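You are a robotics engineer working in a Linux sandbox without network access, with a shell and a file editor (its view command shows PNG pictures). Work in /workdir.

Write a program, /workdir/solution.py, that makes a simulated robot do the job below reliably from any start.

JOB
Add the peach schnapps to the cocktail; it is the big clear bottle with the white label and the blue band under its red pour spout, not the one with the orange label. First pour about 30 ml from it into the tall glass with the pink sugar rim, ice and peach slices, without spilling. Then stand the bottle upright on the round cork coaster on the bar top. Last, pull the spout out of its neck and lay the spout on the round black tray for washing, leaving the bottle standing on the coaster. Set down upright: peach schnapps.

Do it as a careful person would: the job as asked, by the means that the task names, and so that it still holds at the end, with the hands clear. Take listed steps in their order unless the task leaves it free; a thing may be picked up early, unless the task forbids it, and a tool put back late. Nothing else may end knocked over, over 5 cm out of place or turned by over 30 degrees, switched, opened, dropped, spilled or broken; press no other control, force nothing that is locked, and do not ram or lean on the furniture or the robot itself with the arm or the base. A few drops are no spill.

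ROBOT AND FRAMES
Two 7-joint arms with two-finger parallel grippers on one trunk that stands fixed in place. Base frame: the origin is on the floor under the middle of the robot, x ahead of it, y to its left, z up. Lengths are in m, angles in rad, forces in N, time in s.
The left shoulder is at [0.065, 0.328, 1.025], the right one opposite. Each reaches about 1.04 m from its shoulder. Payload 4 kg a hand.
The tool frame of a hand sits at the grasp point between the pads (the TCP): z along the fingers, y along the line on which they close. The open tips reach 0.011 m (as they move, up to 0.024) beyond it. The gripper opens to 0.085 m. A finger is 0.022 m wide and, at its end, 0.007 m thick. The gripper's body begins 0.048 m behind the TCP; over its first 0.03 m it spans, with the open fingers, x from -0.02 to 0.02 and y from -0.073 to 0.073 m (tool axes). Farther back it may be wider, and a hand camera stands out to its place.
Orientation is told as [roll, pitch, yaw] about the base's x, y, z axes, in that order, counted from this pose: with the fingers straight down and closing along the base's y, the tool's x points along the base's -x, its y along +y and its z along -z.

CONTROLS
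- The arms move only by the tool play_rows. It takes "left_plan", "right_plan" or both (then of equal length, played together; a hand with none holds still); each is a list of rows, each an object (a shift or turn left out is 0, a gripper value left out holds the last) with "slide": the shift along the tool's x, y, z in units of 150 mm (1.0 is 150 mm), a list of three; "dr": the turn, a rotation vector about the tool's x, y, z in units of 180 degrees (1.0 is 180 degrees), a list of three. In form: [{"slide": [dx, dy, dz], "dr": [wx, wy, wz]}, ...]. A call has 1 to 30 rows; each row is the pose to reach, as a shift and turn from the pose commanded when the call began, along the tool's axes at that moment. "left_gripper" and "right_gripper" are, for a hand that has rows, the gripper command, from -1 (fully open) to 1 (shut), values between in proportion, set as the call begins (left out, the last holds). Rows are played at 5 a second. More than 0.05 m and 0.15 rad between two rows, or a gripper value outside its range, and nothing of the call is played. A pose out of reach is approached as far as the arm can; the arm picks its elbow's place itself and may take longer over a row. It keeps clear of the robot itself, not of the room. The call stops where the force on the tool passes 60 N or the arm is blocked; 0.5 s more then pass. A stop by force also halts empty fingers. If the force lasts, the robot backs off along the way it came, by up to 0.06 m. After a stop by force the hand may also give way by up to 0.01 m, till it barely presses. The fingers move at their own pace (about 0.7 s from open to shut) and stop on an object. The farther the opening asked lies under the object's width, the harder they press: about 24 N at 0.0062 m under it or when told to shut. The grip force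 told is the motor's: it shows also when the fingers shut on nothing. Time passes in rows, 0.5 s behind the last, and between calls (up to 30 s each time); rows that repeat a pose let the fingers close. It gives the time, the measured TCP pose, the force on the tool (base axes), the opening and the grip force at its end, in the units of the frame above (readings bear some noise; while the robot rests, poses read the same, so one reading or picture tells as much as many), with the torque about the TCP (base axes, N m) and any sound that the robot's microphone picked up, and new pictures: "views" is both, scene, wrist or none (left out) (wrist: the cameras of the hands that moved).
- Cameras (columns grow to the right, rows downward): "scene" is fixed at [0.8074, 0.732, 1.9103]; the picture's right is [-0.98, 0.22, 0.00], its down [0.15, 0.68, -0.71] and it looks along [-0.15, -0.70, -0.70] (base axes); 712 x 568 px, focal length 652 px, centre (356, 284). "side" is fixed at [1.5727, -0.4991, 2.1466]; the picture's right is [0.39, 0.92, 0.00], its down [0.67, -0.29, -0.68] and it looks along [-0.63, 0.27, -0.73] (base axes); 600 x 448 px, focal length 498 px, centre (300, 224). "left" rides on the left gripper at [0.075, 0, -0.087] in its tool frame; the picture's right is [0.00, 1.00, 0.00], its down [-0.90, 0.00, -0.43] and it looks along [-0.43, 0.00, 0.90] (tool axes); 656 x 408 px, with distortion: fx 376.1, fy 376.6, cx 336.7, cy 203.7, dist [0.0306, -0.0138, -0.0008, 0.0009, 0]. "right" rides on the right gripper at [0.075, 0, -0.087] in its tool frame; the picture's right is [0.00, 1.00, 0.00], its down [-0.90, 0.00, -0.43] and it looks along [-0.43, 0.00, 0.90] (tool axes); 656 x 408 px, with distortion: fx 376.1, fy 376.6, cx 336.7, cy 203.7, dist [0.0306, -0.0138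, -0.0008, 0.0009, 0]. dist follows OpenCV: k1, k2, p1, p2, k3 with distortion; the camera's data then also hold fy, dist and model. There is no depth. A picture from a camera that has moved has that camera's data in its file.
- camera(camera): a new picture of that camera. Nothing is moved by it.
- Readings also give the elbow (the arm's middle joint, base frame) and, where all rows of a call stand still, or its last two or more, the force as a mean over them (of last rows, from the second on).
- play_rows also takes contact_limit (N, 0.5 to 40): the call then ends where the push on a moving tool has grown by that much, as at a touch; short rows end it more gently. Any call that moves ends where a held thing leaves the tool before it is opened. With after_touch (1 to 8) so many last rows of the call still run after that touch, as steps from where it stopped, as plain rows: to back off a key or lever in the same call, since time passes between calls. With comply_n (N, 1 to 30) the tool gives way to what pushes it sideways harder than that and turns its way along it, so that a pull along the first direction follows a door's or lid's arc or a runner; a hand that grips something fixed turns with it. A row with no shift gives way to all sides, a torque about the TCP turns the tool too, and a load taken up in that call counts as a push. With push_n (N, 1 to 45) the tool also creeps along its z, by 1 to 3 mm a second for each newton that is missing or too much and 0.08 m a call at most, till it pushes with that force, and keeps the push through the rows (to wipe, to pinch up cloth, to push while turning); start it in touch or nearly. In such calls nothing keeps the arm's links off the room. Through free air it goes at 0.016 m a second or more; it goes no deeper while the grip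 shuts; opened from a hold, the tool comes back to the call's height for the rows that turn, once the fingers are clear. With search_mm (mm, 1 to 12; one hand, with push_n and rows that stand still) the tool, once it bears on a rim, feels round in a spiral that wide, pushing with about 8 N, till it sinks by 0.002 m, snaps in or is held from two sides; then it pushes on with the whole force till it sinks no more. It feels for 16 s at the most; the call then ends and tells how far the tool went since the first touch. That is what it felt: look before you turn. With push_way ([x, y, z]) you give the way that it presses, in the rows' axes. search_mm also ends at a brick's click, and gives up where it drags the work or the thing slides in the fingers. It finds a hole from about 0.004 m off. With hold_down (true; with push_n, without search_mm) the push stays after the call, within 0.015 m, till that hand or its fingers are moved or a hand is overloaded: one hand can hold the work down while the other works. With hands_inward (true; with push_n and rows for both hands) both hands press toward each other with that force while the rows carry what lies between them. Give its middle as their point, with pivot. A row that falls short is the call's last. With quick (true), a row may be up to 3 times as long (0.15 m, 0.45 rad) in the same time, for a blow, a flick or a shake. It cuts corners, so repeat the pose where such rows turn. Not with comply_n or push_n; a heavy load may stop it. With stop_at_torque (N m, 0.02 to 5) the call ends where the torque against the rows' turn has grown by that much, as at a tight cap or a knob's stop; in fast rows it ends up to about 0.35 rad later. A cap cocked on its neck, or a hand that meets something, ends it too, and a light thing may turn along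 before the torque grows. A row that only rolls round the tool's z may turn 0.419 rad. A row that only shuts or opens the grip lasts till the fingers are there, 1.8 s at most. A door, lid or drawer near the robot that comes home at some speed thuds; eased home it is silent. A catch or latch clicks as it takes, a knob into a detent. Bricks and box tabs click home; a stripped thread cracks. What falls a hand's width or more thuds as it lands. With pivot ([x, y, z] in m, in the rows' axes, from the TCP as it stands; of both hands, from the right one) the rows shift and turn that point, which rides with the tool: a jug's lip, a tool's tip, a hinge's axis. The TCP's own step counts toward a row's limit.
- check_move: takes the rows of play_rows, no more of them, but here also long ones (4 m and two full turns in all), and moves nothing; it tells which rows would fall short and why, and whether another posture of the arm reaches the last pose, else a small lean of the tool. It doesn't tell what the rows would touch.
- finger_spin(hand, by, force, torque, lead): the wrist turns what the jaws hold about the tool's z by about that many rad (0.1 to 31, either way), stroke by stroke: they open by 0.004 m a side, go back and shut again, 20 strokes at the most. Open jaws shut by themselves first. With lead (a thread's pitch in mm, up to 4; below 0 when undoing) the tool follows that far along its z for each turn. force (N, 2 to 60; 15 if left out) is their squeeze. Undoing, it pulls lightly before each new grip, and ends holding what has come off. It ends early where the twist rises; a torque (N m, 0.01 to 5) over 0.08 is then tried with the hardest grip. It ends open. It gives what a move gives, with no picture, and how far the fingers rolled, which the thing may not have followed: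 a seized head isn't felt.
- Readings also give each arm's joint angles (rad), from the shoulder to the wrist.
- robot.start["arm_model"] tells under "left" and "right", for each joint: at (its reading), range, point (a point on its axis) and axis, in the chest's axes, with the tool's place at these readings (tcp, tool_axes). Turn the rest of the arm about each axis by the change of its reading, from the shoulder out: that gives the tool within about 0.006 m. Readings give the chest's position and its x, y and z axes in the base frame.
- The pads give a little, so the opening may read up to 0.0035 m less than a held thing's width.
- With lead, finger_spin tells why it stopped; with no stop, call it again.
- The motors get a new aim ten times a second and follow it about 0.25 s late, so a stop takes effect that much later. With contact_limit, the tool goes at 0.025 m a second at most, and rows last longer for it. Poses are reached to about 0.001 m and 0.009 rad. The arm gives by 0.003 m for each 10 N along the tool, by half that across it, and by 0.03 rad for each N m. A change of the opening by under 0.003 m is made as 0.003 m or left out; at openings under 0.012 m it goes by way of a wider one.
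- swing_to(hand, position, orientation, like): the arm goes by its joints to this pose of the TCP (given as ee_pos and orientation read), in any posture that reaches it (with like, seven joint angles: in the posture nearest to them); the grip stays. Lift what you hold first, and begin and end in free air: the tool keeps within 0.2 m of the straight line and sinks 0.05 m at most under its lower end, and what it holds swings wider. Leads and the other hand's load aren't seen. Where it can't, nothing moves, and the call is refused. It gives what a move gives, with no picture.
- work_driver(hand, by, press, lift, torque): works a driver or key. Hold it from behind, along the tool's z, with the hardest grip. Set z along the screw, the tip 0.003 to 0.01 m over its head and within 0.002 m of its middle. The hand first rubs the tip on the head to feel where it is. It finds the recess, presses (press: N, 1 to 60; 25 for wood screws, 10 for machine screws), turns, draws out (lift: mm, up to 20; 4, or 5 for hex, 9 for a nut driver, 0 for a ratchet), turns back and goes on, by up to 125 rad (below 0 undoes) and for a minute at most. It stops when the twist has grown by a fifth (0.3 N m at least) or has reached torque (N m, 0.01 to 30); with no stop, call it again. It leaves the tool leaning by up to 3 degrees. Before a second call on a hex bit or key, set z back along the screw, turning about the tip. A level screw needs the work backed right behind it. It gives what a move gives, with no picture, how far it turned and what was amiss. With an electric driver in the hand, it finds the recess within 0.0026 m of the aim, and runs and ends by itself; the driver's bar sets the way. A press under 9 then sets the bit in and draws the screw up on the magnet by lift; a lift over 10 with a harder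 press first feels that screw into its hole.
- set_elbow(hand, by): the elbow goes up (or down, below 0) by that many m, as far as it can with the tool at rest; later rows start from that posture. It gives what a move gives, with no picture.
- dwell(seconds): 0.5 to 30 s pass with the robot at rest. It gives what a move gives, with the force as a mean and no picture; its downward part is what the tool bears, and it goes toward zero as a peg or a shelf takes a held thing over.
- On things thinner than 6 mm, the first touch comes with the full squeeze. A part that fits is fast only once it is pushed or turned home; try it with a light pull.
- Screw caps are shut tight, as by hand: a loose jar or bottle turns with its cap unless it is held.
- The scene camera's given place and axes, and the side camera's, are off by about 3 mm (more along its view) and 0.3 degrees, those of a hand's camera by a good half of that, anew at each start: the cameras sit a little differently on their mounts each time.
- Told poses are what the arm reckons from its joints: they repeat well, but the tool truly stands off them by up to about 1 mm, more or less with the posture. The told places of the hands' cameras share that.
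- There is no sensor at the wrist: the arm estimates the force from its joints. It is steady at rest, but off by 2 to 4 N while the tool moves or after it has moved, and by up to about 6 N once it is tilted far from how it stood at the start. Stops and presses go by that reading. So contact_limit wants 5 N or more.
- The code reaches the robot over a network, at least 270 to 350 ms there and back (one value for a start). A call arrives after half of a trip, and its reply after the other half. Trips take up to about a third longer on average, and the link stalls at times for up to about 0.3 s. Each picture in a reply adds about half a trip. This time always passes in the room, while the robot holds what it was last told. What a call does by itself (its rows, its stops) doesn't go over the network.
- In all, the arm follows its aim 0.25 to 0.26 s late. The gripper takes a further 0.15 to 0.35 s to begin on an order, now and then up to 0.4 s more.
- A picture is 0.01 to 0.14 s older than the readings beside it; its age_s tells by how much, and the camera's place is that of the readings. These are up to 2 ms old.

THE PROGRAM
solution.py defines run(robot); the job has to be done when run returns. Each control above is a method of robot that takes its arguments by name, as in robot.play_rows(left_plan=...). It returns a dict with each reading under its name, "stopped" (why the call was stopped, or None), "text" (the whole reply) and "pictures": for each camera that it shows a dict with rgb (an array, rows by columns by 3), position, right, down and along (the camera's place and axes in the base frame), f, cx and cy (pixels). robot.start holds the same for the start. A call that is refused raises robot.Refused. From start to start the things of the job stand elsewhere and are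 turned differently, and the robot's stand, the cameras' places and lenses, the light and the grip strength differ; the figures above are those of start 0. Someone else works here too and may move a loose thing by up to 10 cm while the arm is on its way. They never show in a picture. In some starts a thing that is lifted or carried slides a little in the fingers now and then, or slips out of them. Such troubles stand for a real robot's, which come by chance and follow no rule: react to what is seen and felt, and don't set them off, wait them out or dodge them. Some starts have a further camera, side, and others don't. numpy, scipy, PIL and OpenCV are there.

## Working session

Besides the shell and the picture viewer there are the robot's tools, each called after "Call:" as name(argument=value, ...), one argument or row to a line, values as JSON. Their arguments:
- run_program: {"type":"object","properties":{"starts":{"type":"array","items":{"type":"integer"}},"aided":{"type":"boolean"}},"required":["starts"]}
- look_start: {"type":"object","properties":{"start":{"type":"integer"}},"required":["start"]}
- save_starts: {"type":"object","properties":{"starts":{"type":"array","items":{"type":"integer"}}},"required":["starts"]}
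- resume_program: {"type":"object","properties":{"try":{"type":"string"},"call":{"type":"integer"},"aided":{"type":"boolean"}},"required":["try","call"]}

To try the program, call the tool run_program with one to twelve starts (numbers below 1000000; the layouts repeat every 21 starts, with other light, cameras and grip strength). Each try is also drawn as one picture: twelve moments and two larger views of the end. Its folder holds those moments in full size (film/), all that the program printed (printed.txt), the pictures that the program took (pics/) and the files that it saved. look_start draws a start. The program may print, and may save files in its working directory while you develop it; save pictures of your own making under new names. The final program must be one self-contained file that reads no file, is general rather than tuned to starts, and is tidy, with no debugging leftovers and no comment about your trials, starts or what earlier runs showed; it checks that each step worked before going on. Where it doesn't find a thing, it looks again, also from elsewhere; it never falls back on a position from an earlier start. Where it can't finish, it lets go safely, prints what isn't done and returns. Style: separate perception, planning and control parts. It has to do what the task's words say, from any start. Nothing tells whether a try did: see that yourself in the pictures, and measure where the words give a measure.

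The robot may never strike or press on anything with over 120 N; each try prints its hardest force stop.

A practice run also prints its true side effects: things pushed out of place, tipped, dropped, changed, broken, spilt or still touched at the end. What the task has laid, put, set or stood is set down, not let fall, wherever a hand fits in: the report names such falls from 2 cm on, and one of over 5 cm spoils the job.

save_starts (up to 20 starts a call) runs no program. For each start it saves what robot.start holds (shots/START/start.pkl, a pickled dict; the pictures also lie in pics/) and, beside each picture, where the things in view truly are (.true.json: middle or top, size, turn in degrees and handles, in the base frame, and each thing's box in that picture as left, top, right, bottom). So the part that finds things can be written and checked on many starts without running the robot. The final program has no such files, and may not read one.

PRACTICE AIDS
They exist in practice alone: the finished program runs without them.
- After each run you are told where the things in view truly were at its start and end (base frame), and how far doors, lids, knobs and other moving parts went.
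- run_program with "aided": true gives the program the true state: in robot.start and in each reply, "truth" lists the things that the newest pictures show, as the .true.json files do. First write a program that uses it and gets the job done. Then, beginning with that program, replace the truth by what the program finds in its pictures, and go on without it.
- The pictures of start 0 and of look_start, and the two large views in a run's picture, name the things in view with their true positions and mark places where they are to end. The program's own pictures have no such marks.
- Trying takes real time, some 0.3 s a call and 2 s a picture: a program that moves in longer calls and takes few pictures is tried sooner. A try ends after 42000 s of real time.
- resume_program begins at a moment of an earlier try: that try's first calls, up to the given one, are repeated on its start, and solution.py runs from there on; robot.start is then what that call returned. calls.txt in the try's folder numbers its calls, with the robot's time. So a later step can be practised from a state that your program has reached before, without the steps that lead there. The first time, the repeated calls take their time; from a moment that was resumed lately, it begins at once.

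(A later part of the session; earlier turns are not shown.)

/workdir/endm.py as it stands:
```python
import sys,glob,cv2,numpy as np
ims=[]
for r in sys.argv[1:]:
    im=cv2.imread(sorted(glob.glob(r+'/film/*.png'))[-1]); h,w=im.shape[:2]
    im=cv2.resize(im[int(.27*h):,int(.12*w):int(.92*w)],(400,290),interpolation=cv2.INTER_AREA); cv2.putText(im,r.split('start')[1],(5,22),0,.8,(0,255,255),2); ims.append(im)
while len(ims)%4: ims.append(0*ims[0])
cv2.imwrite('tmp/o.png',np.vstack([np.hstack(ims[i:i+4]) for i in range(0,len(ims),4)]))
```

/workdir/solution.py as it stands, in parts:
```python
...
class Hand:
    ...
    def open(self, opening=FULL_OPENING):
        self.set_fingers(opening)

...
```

Call:
run_program(
  starts=[129,130,131,132,133,134,135,136,137],
)

```text
start 129: the program ran to its end; ended at 188 s after 95 calls; force stops 0; side effects: none; picture: runs/043_start129/film.png
truly, at the start (base frame, m): peach schnapps bottle middle [0.608, -0.294, 1.091], turned -77.0 degrees; sugar-rimmed glass middle [0.694, -0.062, 1.058], turned 90.0 degrees; coaster middle [0.522, -0.071, 0.948], turned 134.0 degrees; round tray middle [1.003, -0.068, 0.957], turned 5.0 degrees; pour spout middle [0.608, -0.294, 1.252], turned -77.0 degrees; peach vodka bottle middle [0.71, -0.418, 1.088], turned 114.0 degrees; pour spout middle [0.71, -0.418, 1.246], turned 114.0 degrees; ice cube middle [0.722, 0.362, 0.995], turned 94.0 degrees; ice cube middle [0.735, 0.316, 1.001], turned 48.0 degrees; ice cube middle [0.741, 0.401, 0.993], turned 103.0 degrees; ice cube middle [0.754, 0.367, 0.994], turned -135.0 degrees; ice cube middle [0.674, -0.057, 1.14], turned 84.0 degrees; ice cube middle [0.761, 0.303, 0.992], turned 108.0 degrees; ice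 cube middle [0.764, 0.337, 0.993], turned 106.0 degrees; paper straw middle [0.722, 0.549, 1.053], turned -165.0 degrees; paper straw middle [0.728, 0.538, 1.053], turned -132.0 degrees
truly, at the end (base frame, m): peach schnapps bottle middle [0.531, -0.064, 1.097], turned 20.0 degrees; sugar-rimmed glass middle [0.694, -0.062, 1.058], turned 90.0 degrees; coaster middle [0.523, -0.07, 0.948], turned 134.0 degrees; round tray middle [1.003, -0.068, 0.957], turned 5.0 degrees; ice cube middle [0.687, -0.049, 1.166], turned 97.0 degrees; ice cube middle [0.704, -0.047, 1.138], turned 84.0 degrees; ice cube middle [0.674, -0.057, 1.14], turned 84.0 degrees; ice cube middle [0.701, -0.076, 1.138], turned 88.0 degrees; pour spout middle [0.71, -0.418, 1.246], turned 114.0 degrees; plain tall glass middle [0.88, 0.185, 1.058], turned 90.0 degrees; ice cube middle [0.785, 0.31, 1.012], turned 84.0 degrees; ice cube middle [0.735, 0.316, 1.001], turned 48.0 degrees; ice cube middle [0.822, 0.306, 1.015], turned 123.0 degrees; ice cube middle [0.761, 0.303, 0.992], turned 108.0 degrees; ice cube middle [0.764, 0.337, 0.993], turned 106.0 degrees; ice cube middle [0.722, 0.362, 0.995], turned 94.0 degrees
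truly, parts that move: scored flap turns from 0 (shut) to 80 (open) degrees: 0 at the start, 0 to 0 on the way, 0 at the end; ring pull turns from 0 (shut) to 85 (open) degrees: -0 at the start, -0 to -0 on the way, -0 at the end
A rough reading of the held bottle's level gives 34 ml poured.
Done: the schnapps is poured, the bottle stands on the coaster, the spout lies on the tray.

start 130: the program ran to its end; ended at 191 s after 99 calls; force stops 0; side effects: none; picture: runs/043_start130/film.png
truly, at the start (base frame, m): peach schnapps bottle middle [0.534, -0.259, 1.091], turned -31.0 degrees; sugar-rimmed glass middle [0.694, -0.012, 1.058], turned 90.0 degrees; coaster middle [0.464, 0.142, 0.948], turned 123.0 degrees; round tray middle [0.93, -0.01, 0.957], turned 90.0 degrees; pour spout middle [0.534, -0.259, 1.252], turned -31.0 degrees; peach vodka bottle middle [0.71, -0.368, 1.088], turned 114.0 degrees; pour spout middle [0.71, -0.368, 1.246], turned 114.0 degrees; ice cube middle [0.722, 0.412, 0.995], turned 94.0 degrees; ice cube middle [0.741, 0.451, 0.993], turned 103.0 degrees; ice cube middle [0.754, 0.417, 0.994], turned -135.0 degrees; ice bucket middle [0.785, 0.41, 1.005], turned 90.0 degrees; paper straw middle [0.728, 0.588, 1.053], turned -132.0 degrees; paper straw middle [0.722, 0.599, 1.053], turned -165.0 degrees; ice cube middle [0.674, -0.007, 1.14], turned 84.0 degrees
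truly, at the end (base frame, m): peach schnapps bottle middle [0.461, 0.144, 1.097], turned 24.0 degrees; sugar-rimmed glass middle [0.694, -0.012, 1.058], turned 90.0 degrees; coaster middle [0.464, 0.141, 0.948], turned 123.0 degrees; round tray middle [0.93, -0.01, 0.957], turned 90.0 degrees; ice cube middle [0.687, 0.001, 1.166], turned 97.0 degrees; ice cube middle [0.674, -0.007, 1.139], turned 84.0 degrees; ice cube middle [0.704, 0.003, 1.138], turned 85.0 degrees; ice cube middle [0.701, -0.026, 1.138], turned 88.0 degrees; ice cube middle [0.735, 0.366, 1.001], turned 48.0 degrees; ice cube middle [0.722, 0.412, 0.995], turned 94.0 degrees; plain tall glass middle [0.88, 0.235, 1.058], turned 90.0 degrees; ice cube middle [0.822, 0.356, 1.015], turned 123.0 degrees
truly, parts that move: scored flap turns from 0 (shut) to 80 (open) degrees: 0 at the start, 0 to 0 on the way, 0 at the end; ring pull turns from 0 (shut) to 85 (open) degrees: -0 at the start, -0 to -0 on the way, -0 at the end
A rough reading of the held bottle's level gives 26 ml poured.
Done: the schnapps is poured, the bottle stands on the coaster, the spout lies on the tray.

start 131: the program ran to its end; ended at 174 s after 92 calls; force stops 0; side effects: none; picture: runs/043_start131/film.png
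truly, at the start (base frame, m): peach schnapps bottle middle [0.623, -0.106, 1.091], turned -12.0 degrees; sugar-rimmed glass middle [0.694, 0.038, 1.058], turned 90.0 degrees; coaster middle [0.486, 0.153, 0.948], turned -92.0 degrees; round tray middle [0.988, 0.024, 0.957], turned -94.0 degrees; peach vodka bottle middle [0.71, -0.318, 1.088], turned 114.0 degrees; pour spout middle [0.71, -0.318, 1.246], turned 114.0 degrees; pour spout middle [0.623, -0.106, 1.252], turned -12.0 degrees; twist-off cap middle [0.865, -0.305, 1.171], turned 120.0 degrees; peach bellini bottle middle [0.865, -0.305, 1.058], turned 120.0 degrees; peach slice middle [0.748, -0.57, 0.958], turned -90.0 degrees; ice cube middle [0.735, 0.416, 1.001], turned 48.0 degrees; peach bowl middle [0.77, -0.57, 0.973], turned 90.0 degrees; ice cube middle [0.722, 0.462, 0.995], turned 94.0 degrees; ice cube middle [0.701, 0.024, 1.139], turned 88.0 degrees; peach slice middle [0.792, -0.57, 0.958], turned 90.0 degrees; ice cube middle [0.761, 0.403, 0.992], turned 108.0 degrees
truly, at the end (base frame, m): peach schnapps bottle middle [0.484, 0.15, 1.097], turned 21.0 degrees; sugar-rimmed glass middle [0.694, 0.038, 1.058], turned 90.0 degrees; coaster middle [0.485, 0.152, 0.948], turned -93.0 degrees; round tray middle [0.988, 0.024, 0.957], turned -94.0 degrees; ice cube middle [0.687, 0.051, 1.166], turned 97.0 degrees; ice cube middle [0.704, 0.053, 1.138], turned 84.0 degrees; ice cube middle [0.674, 0.043, 1.14], turned 84.0 degrees; ice cube middle [0.701, 0.024, 1.138], turned 88.0 degrees; plain tall glass middle [0.88, 0.285, 1.058], turned 90.0 degrees; ice cube middle [0.735, 0.416, 1.001], turned 48.0 degrees; ice cube middle [0.785, 0.41, 1.012], turned 84.0 degrees; ice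 cube middle [0.822, 0.406, 1.015], turned 123.0 degrees; ice cube middle [0.761, 0.403, 0.992], turned 108.0 degrees; ice cube middle [0.764, 0.437, 0.993], turned 106.0 degrees; ice cube middle [0.722, 0.462, 0.995], turned 94.0 degrees; ice cube middle [0.846, 0.44, 1.015], turned 98.0 degrees
truly, parts that move: scored flap turns from 0 (shut) to 80 (open) degrees: 0 at the start, 0 to 0 on the way, 0 at the end; ring pull turns from 0 (shut) to 85 (open) degrees: -0 at the start, -0 to -0 on the way, -0 at the end
A rough reading of the held bottle's level gives 33 ml poured.
Done: the schnapps is poured, the bottle stands on the coaster, the spout lies on the tray.

start 132: the program ran to its end; ended at 189 s after 103 calls; force stops 0; side effects: none; picture: runs/043_start132/film.png
truly, at the start (base frame, m): peach schnapps bottle middle [0.496, 0.027, 1.091], turned 64.0 degrees; sugar-rimmed glass middle [0.694, -0.012, 1.058], turned 90.0 degrees; coaster middle [0.532, 0.184, 0.948], turned -157.0 degrees; round tray middle [0.963, -0.02, 0.957], turned -9.0 degrees; peach vodka bottle middle [0.71, -0.368, 1.088], turned 114.0 degrees; pour spout middle [0.496, 0.027, 1.252], turned 64.0 degrees; pour spout middle [0.71, -0.368, 1.246], turned 114.0 degrees; ice cube middle [0.722, 0.412, 0.995], turned 94.0 degrees; ice cube middle [0.741, 0.451, 0.993], turned 103.0 degrees; ice cube middle [0.754, 0.417, 0.994], turned -135.0 degrees; ice cube middle [0.764, 0.387, 0.993], turned 106.0 degrees; ice cube middle [0.785, 0.36, 1.012], turned 84.0 degrees; ice cube middle [0.775, 0.446, 0.989], turned 149.0 degrees; ice bucket middle [0.785, 0.41, 1.005], turned 90.0 degrees; paper straw middle [0.728, 0.588, 1.053], turned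 -132.0 degrees; ice cube middle [0.79, 0.424, 1.006], turned 156.0 degrees
truly, at the end (base frame, m): peach schnapps bottle middle [0.535, 0.185, 1.097], turned 29.0 degrees; sugar-rimmed glass middle [0.694, -0.012, 1.058], turned 90.0 degrees; coaster middle [0.533, 0.184, 0.948], turned -157.0 degrees; round tray middle [0.963, -0.02, 0.957], turned -9.0 degrees; ice cube middle [0.687, 0.001, 1.166], turned 97.0 degrees; ice cube middle [0.704, 0.003, 1.138], turned 85.0 degrees; ice cube middle [0.674, -0.007, 1.139], turned 84.0 degrees; ice cube middle [0.701, -0.026, 1.138], turned 88.0 degrees; ice cube middle [0.785, 0.36, 1.012], turned 84.0 degrees; plain tall glass middle [0.88, 0.235, 1.058], turned 90.0 degrees; ice cube middle [0.822, 0.356, 1.015], turned 123.0 degrees; ice cube middle [0.722, 0.412, 0.995], turned 94.0 degrees; ice cube middle [0.764, 0.387, 0.993], turned 106.0 degrees
truly, parts that move: scored flap turns from 0 (shut) to 80 (open) degrees: 0 at the start, 0 to 0 on the way, 0 at the end; ring pull turns from 0 (shut) to 85 (open) degrees: -0 at the start, -0 to -0 on the way, -0 at the end
A rough reading of the held bottle's level gives 32 ml poured.
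Done: the schnapps is poured, the bottle stands on the coaster, the spout lies on the tray.

start 133: the program ran to its end; ended at 185 s after 95 calls; force stops 0; side effects: none; picture: runs/043_start133/film.png
truly, at the start (base frame, m): peach schnapps bottle middle [0.588, -0.193, 1.091], turned -59.0 degrees; sugar-rimmed glass middle [0.644, -0.012, 1.058], turned 90.0 degrees; coaster middle [0.54, 0.158, 0.948], turned 133.0 degrees; round tray middle [1.046, -0.012, 0.957], turned -95.0 degrees; pour spout middle [0.588, -0.193, 1.252], turned -59.0 degrees; peach vodka bottle middle [0.66, -0.368, 1.088], turned 114.0 degrees; pour spout middle [0.66, -0.368, 1.246], turned 114.0 degrees; ice cube middle [0.672, 0.412, 0.995], turned 94.0 degrees; ice cube middle [0.685, 0.366, 1.001], turned 48.0 degrees; ice cube middle [0.681, 0.38, 0.976], turned 106.0 degrees; ice cube middle [0.691, 0.451, 0.993], turned 103.0 degrees; ice cube middle [0.711, 0.353, 0.992], turned 108.0 degrees; ice cube middle [0.704, 0.417, 0.994], turned -135.0 degrees; ice cube middle [0.685, 0.442, 0.965], turned 69.0 degrees; ice cube middle [0.714, 0.387, 0.993], turned 106.0 degrees; ice cube middle [0.735, 0.36, 1.012], turned 84.0 degrees
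truly, at the end (base frame, m): peach schnapps bottle middle [0.538, 0.159, 1.097], turned 9.0 degrees; sugar-rimmed glass middle [0.644, -0.012, 1.058], turned 90.0 degrees; coaster middle [0.539, 0.158, 0.948], turned 132.0 degrees; round tray middle [1.046, -0.012, 0.957], turned -95.0 degrees; ice cube middle [0.637, 0.001, 1.166], turned 97.0 degrees; ice cube middle [0.624, -0.007, 1.14], turned 84.0 degrees; ice cube middle [0.651, -0.026, 1.138], turned 88.0 degrees; ice cube middle [0.654, 0.003, 1.138], turned 84.0 degrees; plain tall glass middle [0.83, 0.235, 1.058], turned 90.0 degrees; pour spout middle [0.66, -0.368, 1.246], turned 114.0 degrees; ice cube middle [0.772, 0.356, 1.015], turned 123.0 degrees; ice cube middle [0.735, 0.36, 1.012], turned 84.0 degrees; ice cube middle [0.685, 0.366, 1.001], turned 48.0 degrees; ice cube middle [0.796, 0.39, 1.015], turned 98.0 degrees; ice cube middle [0.711, 0.353, 0.992], turned 108.0 degrees; ice cube middle [0.786, 0.424, 1.018], turned 89.0 degrees
truly, parts that move: scored flap turns from 0 (shut) to 80 (open) degrees: 0 at the start, 0 to 0 on the way, 0 at the end; ring pull turns from 0 (shut) to 85 (open) degrees: -0 at the start, -0 to -0 on the way, -0 at the end
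A rough reading of the held bottle's level gives 37 ml poured.
Done: the schnapps is poured, the bottle stands on the coaster, the spout lies on the tray.

start 134: the program ran to its end; ended at 301 s after 171 calls; force stops 0; side effects: none; picture: runs/043_start134/film.png
truly, at the start (base frame, m): peach schnapps bottle middle [0.62, -0.21, 1.091], turned 52.0 degrees; sugar-rimmed glass middle [0.694, -0.012, 1.058], turned 90.0 degrees; coaster middle [0.508, 0.104, 0.948], turned 159.0 degrees; round tray middle [1.101, -0.006, 0.957], turned -94.0 degrees; pour spout middle [0.62, -0.21, 1.252], turned 52.0 degrees; peach vodka bottle middle [0.71, -0.368, 1.088], turned 114.0 degrees; pour spout middle [0.71, -0.368, 1.246], turned 114.0 degrees; ice cube middle [0.722, 0.412, 0.995], turned 94.0 degrees; ice cube middle [0.741, 0.451, 0.993], turned 103.0 degrees; ice cube middle [0.754, 0.417, 0.994], turned -135.0 degrees; ice cube middle [0.764, 0.387, 0.993], turned 106.0 degrees; ice cube middle [0.775, 0.446, 0.989], turned 149.0 degrees; ice bucket middle [0.785, 0.41, 1.005], turned 90.0 degrees; paper straw middle [0.728, 0.588, 1.053], turned -132.0 degrees; ice cube middle [0.79, 0.424, 1.006], turned 156.0 degrees; paper straw middle [0.722, 0.599, 1.053], turned -165.0 degrees
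truly, at the end (base frame, m): peach schnapps bottle middle [0.506, 0.103, 1.097], turned 9.0 degrees; sugar-rimmed glass middle [0.694, -0.012, 1.058], turned 90.0 degrees; coaster middle [0.507, 0.103, 0.948], turned 159.0 degrees; round tray middle [1.101, -0.006, 0.957], turned -94.0 degrees; ice cube middle [0.687, 0.001, 1.166], turned 97.0 degrees; ice cube middle [0.704, 0.003, 1.138], turned 84.0 degrees; ice cube middle [0.674, -0.007, 1.14], turned 84.0 degrees; ice cube middle [0.701, -0.026, 1.138], turned 88.0 degrees; plain tall glass middle [0.88, 0.235, 1.058], turned 90.0 degrees; pour spout middle [0.71, -0.368, 1.246], turned 114.0 degrees; ice cube middle [0.846, 0.39, 1.015], turned 98.0 degrees; ice cube middle [0.836, 0.424, 1.018], turned 89.0 degrees; ice cube middle [0.79, 0.424, 1.006], turned 156.0 degrees; ice cube middle [0.722, 0.412, 0.995], turned 94.0 degrees; ice cube middle [0.754, 0.417, 0.994], turned -135.0 degrees; ice bucket middle [0.785, 0.41, 1.005], turned 90.0 degrees
truly, parts that move: scored flap turns from 0 (shut) to 80 (open) degrees: 0 at the start, 0 to 0 on the way, 0 at the end; ring pull turns from 0 (shut) to 85 (open) degrees: -0 at the start, -0 to -0 on the way, -0 at the end
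Setback: the bottle does not rise with the hand.
A rough reading of the held bottle's level gives 35 ml poured.
Done: the schnapps is poured, the bottle stands on the coaster, the spout lies on the tray.

start 135: the program ran to its end; ended at 195 s after 100 calls; force stops 0; side effects: none; picture: runs/043_start135/film.png
truly, at the start (base frame, m): peach schnapps bottle middle [0.671, -0.225, 1.091], turned -83.0 degrees; sugar-rimmed glass middle [0.744, -0.062, 1.058], turned 90.0 degrees; coaster middle [0.535, -0.072, 0.948], turned -56.0 degrees; round tray middle [0.98, -0.06, 0.957], turned 90.0 degrees; pour spout middle [0.671, -0.225, 1.252], turned -83.0 degrees; peach vodka bottle middle [0.76, -0.418, 1.088], turned 114.0 degrees; pour spout middle [0.76, -0.418, 1.246], turned 114.0 degrees; ice cube middle [0.772, 0.362, 0.995], turned 94.0 degrees; ice cube middle [0.785, 0.316, 1.001], turned 48.0 degrees; ice cube middle [0.781, 0.33, 0.976], turned 106.0 degrees; ice cube middle [0.791, 0.401, 0.993], turned 103.0 degrees; ice cube middle [0.724, -0.057, 1.14], turned 84.0 degrees
truly, at the end (base frame, m): peach schnapps bottle middle [0.535, -0.073, 1.097], turned 15.0 degrees; sugar-rimmed glass middle [0.744, -0.062, 1.058], turned 90.0 degrees; coaster middle [0.535, -0.072, 0.948], turned -56.0 degrees; round tray middle [0.98, -0.06, 0.957], turned 90.0 degrees; ice cube middle [0.737, -0.049, 1.166], turned 97.0 degrees; ice cube middle [0.724, -0.057, 1.14], turned 84.0 degrees; ice cube middle [0.754, -0.047, 1.138], turned 84.0 degrees; pour spout middle [0.76, -0.418, 1.246], turned 114.0 degrees; ice cube middle [0.751, -0.076, 1.138], turned 88.0 degrees; ice cube middle [0.785, 0.316, 1.001], turned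 48.0 degrees; ice cube middle [0.835, 0.31, 1.012], turned 84.0 degrees; ice cube middle [0.811, 0.303, 0.992], turned 108.0 degrees; plain tall glass middle [0.93, 0.185, 1.058], turned 90.0 degrees; ice cube middle [0.772, 0.362, 0.995], turned 94.0 degrees
truly, parts that move: scored flap turns from 0 (shut) to 80 (open) degrees: 0 at the start, 0 to 0 on the way, 0 at the end; ring pull turns from 0 (shut) to 85 (open) degrees: -0 at the start, -0 to -0 on the way, -0 at the end
A rough reading of the held bottle's level gives 29 ml poured.
Done: the schnapps is poured, the bottle stands on the coaster, the spout lies on the tray.

start 136: the program ran to its end; ended at 186 s after 96 calls; force stops 0; side effects: none; picture: runs/043_start136/film.png
truly, at the start (base frame, m): peach schnapps bottle middle [0.462, -0.226, 1.091], turned -14.0 degrees; sugar-rimmed glass middle [0.644, 0.038, 1.058], turned 90.0 degrees; coaster middle [0.473, 0.018, 0.948], turned 109.0 degrees; round tray middle [0.965, 0.045, 0.957], turned 86.0 degrees; pour spout middle [0.462, -0.226, 1.252], turned -14.0 degrees; peach vodka bottle middle [0.66, -0.318, 1.088], turned 114.0 degrees; pour spout middle [0.66, -0.318, 1.246], turned 114.0 degrees; ice cube middle [0.685, 0.416, 1.001], turned 48.0 degrees; ice cube middle [0.672, 0.462, 0.995], turned 94.0 degrees; ice cube middle [0.711, 0.403, 0.992], turned 108.0 degrees; ice cube middle [0.714, 0.437, 0.993], turned 106.0 degrees; ice cube middle [0.704, 0.467, 0.994], turned -135.0 degrees; ice cube middle [0.691, 0.501, 0.993], turned 103.0 degrees; ice cube middle [0.624, 0.043, 1.14], turned 84.0 degrees; ice cube middle [0.735, 0.41, 1.012], turned 84.0 degrees; ice cube middle [0.637, 0.051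, 1.166], turned 97.0 degrees
truly, at the end (base frame, m): peach schnapps bottle middle [0.479, 0.021, 1.097], turned 5.0 degrees; sugar-rimmed glass middle [0.644, 0.038, 1.058], turned 90.0 degrees; coaster middle [0.474, 0.019, 0.948], turned 109.0 degrees; round tray middle [0.965, 0.045, 0.957], turned 86.0 degrees; ice cube middle [0.637, 0.051, 1.166], turned 97.0 degrees; ice cube middle [0.654, 0.053, 1.138], turned 84.0 degrees; ice cube middle [0.624, 0.043, 1.14], turned 84.0 degrees; ice cube middle [0.651, 0.024, 1.138], turned 88.0 degrees; pour spout middle [0.66, -0.318, 1.246], turned 114.0 degrees; plain tall glass middle [0.83, 0.285, 1.058], turned 90.0 degrees; ice cube middle [0.735, 0.41, 1.012], turned 84.0 degrees; ice cube middle [0.685, 0.416, 1.001], turned 48.0 degrees; ice cube middle [0.772, 0.406, 1.015], turned 123.0 degrees; ice cube middle [0.711, 0.403, 0.992], turned 108.0 degrees; ice cube middle [0.714, 0.437, 0.993], turned 106.0 degrees; ice cube middle [0.672, 0.462, 0.995], turned 94.0 degrees
truly, parts that move: scored flap turns from 0 (shut) to 80 (open) degrees: 0 at the start, 0 to 0 on the way, 0 at the end; ring pull turns from 0 (shut) to 85 (open) degrees: -0 at the start, -0 to -0 on the way, -0 at the end
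A rough reading of the held bottle's level gives 37 ml poured.
Done: the schnapps is poured, the bottle stands on the coaster, the spout lies on the tray.

start 137: the program ran to its end; ended at 179 s after 95 calls; force stops 0; side effects: none; picture: runs/043_start137/film.png
truly, at the start (base frame, m): peach schnapps bottle middle [0.503, -0.104, 1.091], turned -9.0 degrees; sugar-rimmed glass middle [0.744, -0.062, 1.058], turned 90.0 degrees; coaster middle [0.562, 0.113, 0.948], turned 81.0 degrees; round tray middle [1.024, -0.076, 0.957], turned 90.0 degrees; pour spout middle [0.503, -0.104, 1.252], turned -9.0 degrees; peach vodka bottle middle [0.76, -0.418, 1.088], turned 114.0 degrees; pour spout middle [0.76, -0.418, 1.246], turned 114.0 degrees; ice cube middle [0.772, 0.362, 0.995], turned 94.0 degrees; ice cube middle [0.785, 0.316, 1.001], turned 48.0 degrees; ice cube middle [0.781, 0.33, 0.976], turned 106.0 degrees; ice cube middle [0.791, 0.401, 0.993], turned 103.0 degrees; ice cube middle [0.724, -0.057, 1.14], turned 84.0 degrees
truly, at the end (base frame, m): peach schnapps bottle middle [0.56, 0.113, 1.097], turned 42.0 degrees; sugar-rimmed glass middle [0.744, -0.062, 1.058], turned 90.0 degrees; coaster middle [0.562, 0.112, 0.948], turned 81.0 degrees; round tray middle [1.024, -0.076, 0.957], turned 90.0 degrees; ice cube middle [0.737, -0.049, 1.166], turned 97.0 degrees; ice cube middle [0.754, -0.047, 1.138], turned 84.0 degrees; ice cube middle [0.724, -0.057, 1.14], turned 84.0 degrees; ice cube middle [0.751, -0.076, 1.138], turned 88.0 degrees; ice cube middle [0.785, 0.316, 1.001], turned 48.0 degrees; plain tall glass middle [0.93, 0.185, 1.058], turned 90.0 degrees; ice cube middle [0.835, 0.31, 1.012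], turned 84.0 degrees; ice cube middle [0.811, 0.303, 0.992], turned 108.0 degrees; ice cube middle [0.872, 0.306, 1.015], turned 123.0 degrees; ice cube middle [0.772, 0.362, 0.995], turned 94.0 degrees; ice cube middle [0.814, 0.337, 0.993], turned 106.0 degrees; ice cube middle [0.781, 0.33, 0.976], turned 106.0 degrees
truly, parts that move: scored flap turns from 0 (shut) to 80 (open) degrees: 0 at the start, 0 to 0 on the way, 0 at the end; ring pull turns from 0 (shut) to 85 (open) degrees: -0 at the start, -0 to -0 on the way, -0 at the end
A rough reading of the held bottle's level gives 26 ml poured.
Done: the schnapps is poured, the bottle stands on the coaster, the spout lies on the tray.
```

```bash
cd /workdir; python3 endm.py runs/043_* && python3 -c "
from PIL import Image; im=Image.open('tmp/o.png'); im.resize((im.width*3//4,im.height*3//4)).save('tmp/end043.png')"; awk 'NR>1&&NR<125{printf "%s ",substr($4,1,2)}' runs/043_start134/calls.txt; echo; ls runs/043_start134/pics | grep png | sed 's/.png//;s/_right/r/;s/_left/L/' | tr '\n' ' '
```

```text
sw se pl sw se ca ca ca pl sw se pl pl ca ca pl ca ca pl ca ca se pl pl pl dw ca pl ca pl pl pl pl pl ca pl pl pl ca pl pl pl pl pl ca pl pl pl pl ca pl pl pl pl pl ca pl pl pl pl ca pl pl pl pl pl pl pl sw se pl pl ca ca pl ca ca pl ca ca se pl pl pl dw ca pl ca pl pl pl pl pl ca pl pl pl pl ca pl pl pl pl pl ca pl pl pl ca pl ca se pl pl pl pl ca pl ca pl pl pl ca 
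000L 000r 000_scene 000_side 010L 011r 012_scene 020L 021r 023L 024r 027L 028r 035L 038r 045r 050r 058r 064r 071r 077r 092L 093r 096L 097r 099L 100r 107L 109r 116r 122r 129r 134r 136r 143r 145r 150r 152L 159r 164r 165r 172r 176r 187L 189L 197r 198L 199_scene 200_side 202r 
```

View /workdir/tmp/end043.png

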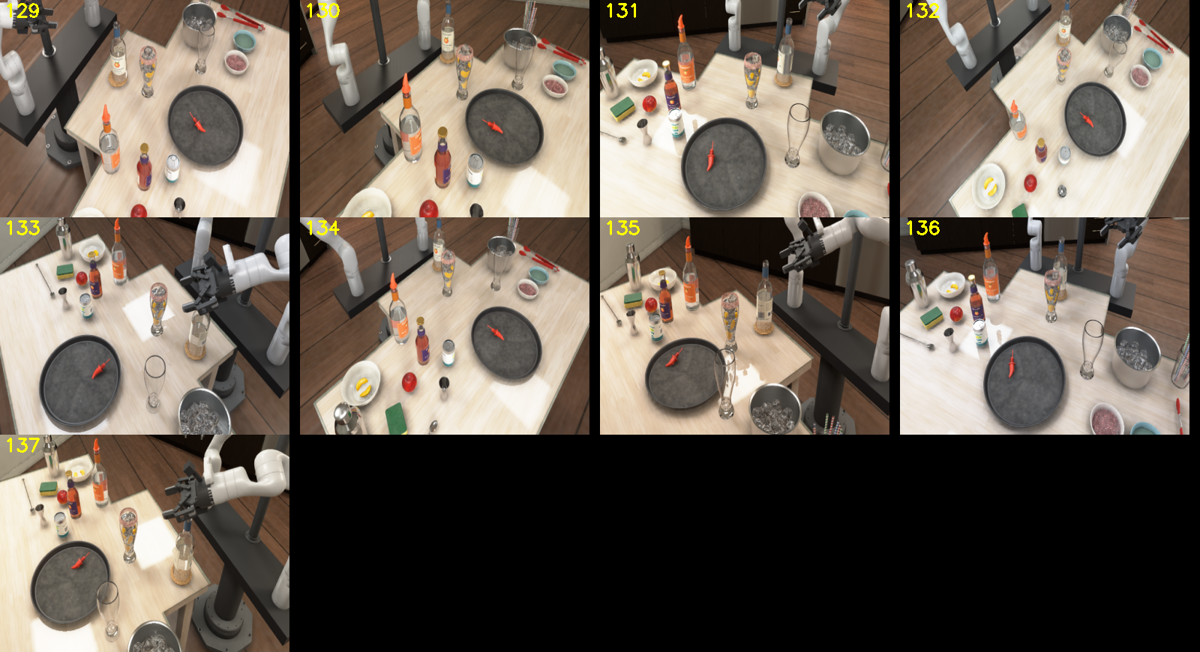

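```bash
cd /workdir && cmp solution.py final_v042.py && echo same && python -c "import ast;ast.parse(open('solution.py').read());print('parses')" && wc -l solution.py && grep -nE "open\(|pickle|truth|imwrite|\.save\(|np\.load|json" solution.py | head -20
```

```text
same
parses
1731 solution.py
1178:    def open(self, opening=FULL_OPENING):
1188:            self.open()
1371:            self.left.open()
1500:        self.left.open()
1517:        self.left.open()
1584:        self.left.open()
1610:        self.right.open(0.06)
1630:        self.right.open(PICKING_OPENING)
1681:            self.right.open()
1691:        self.left.open()
```

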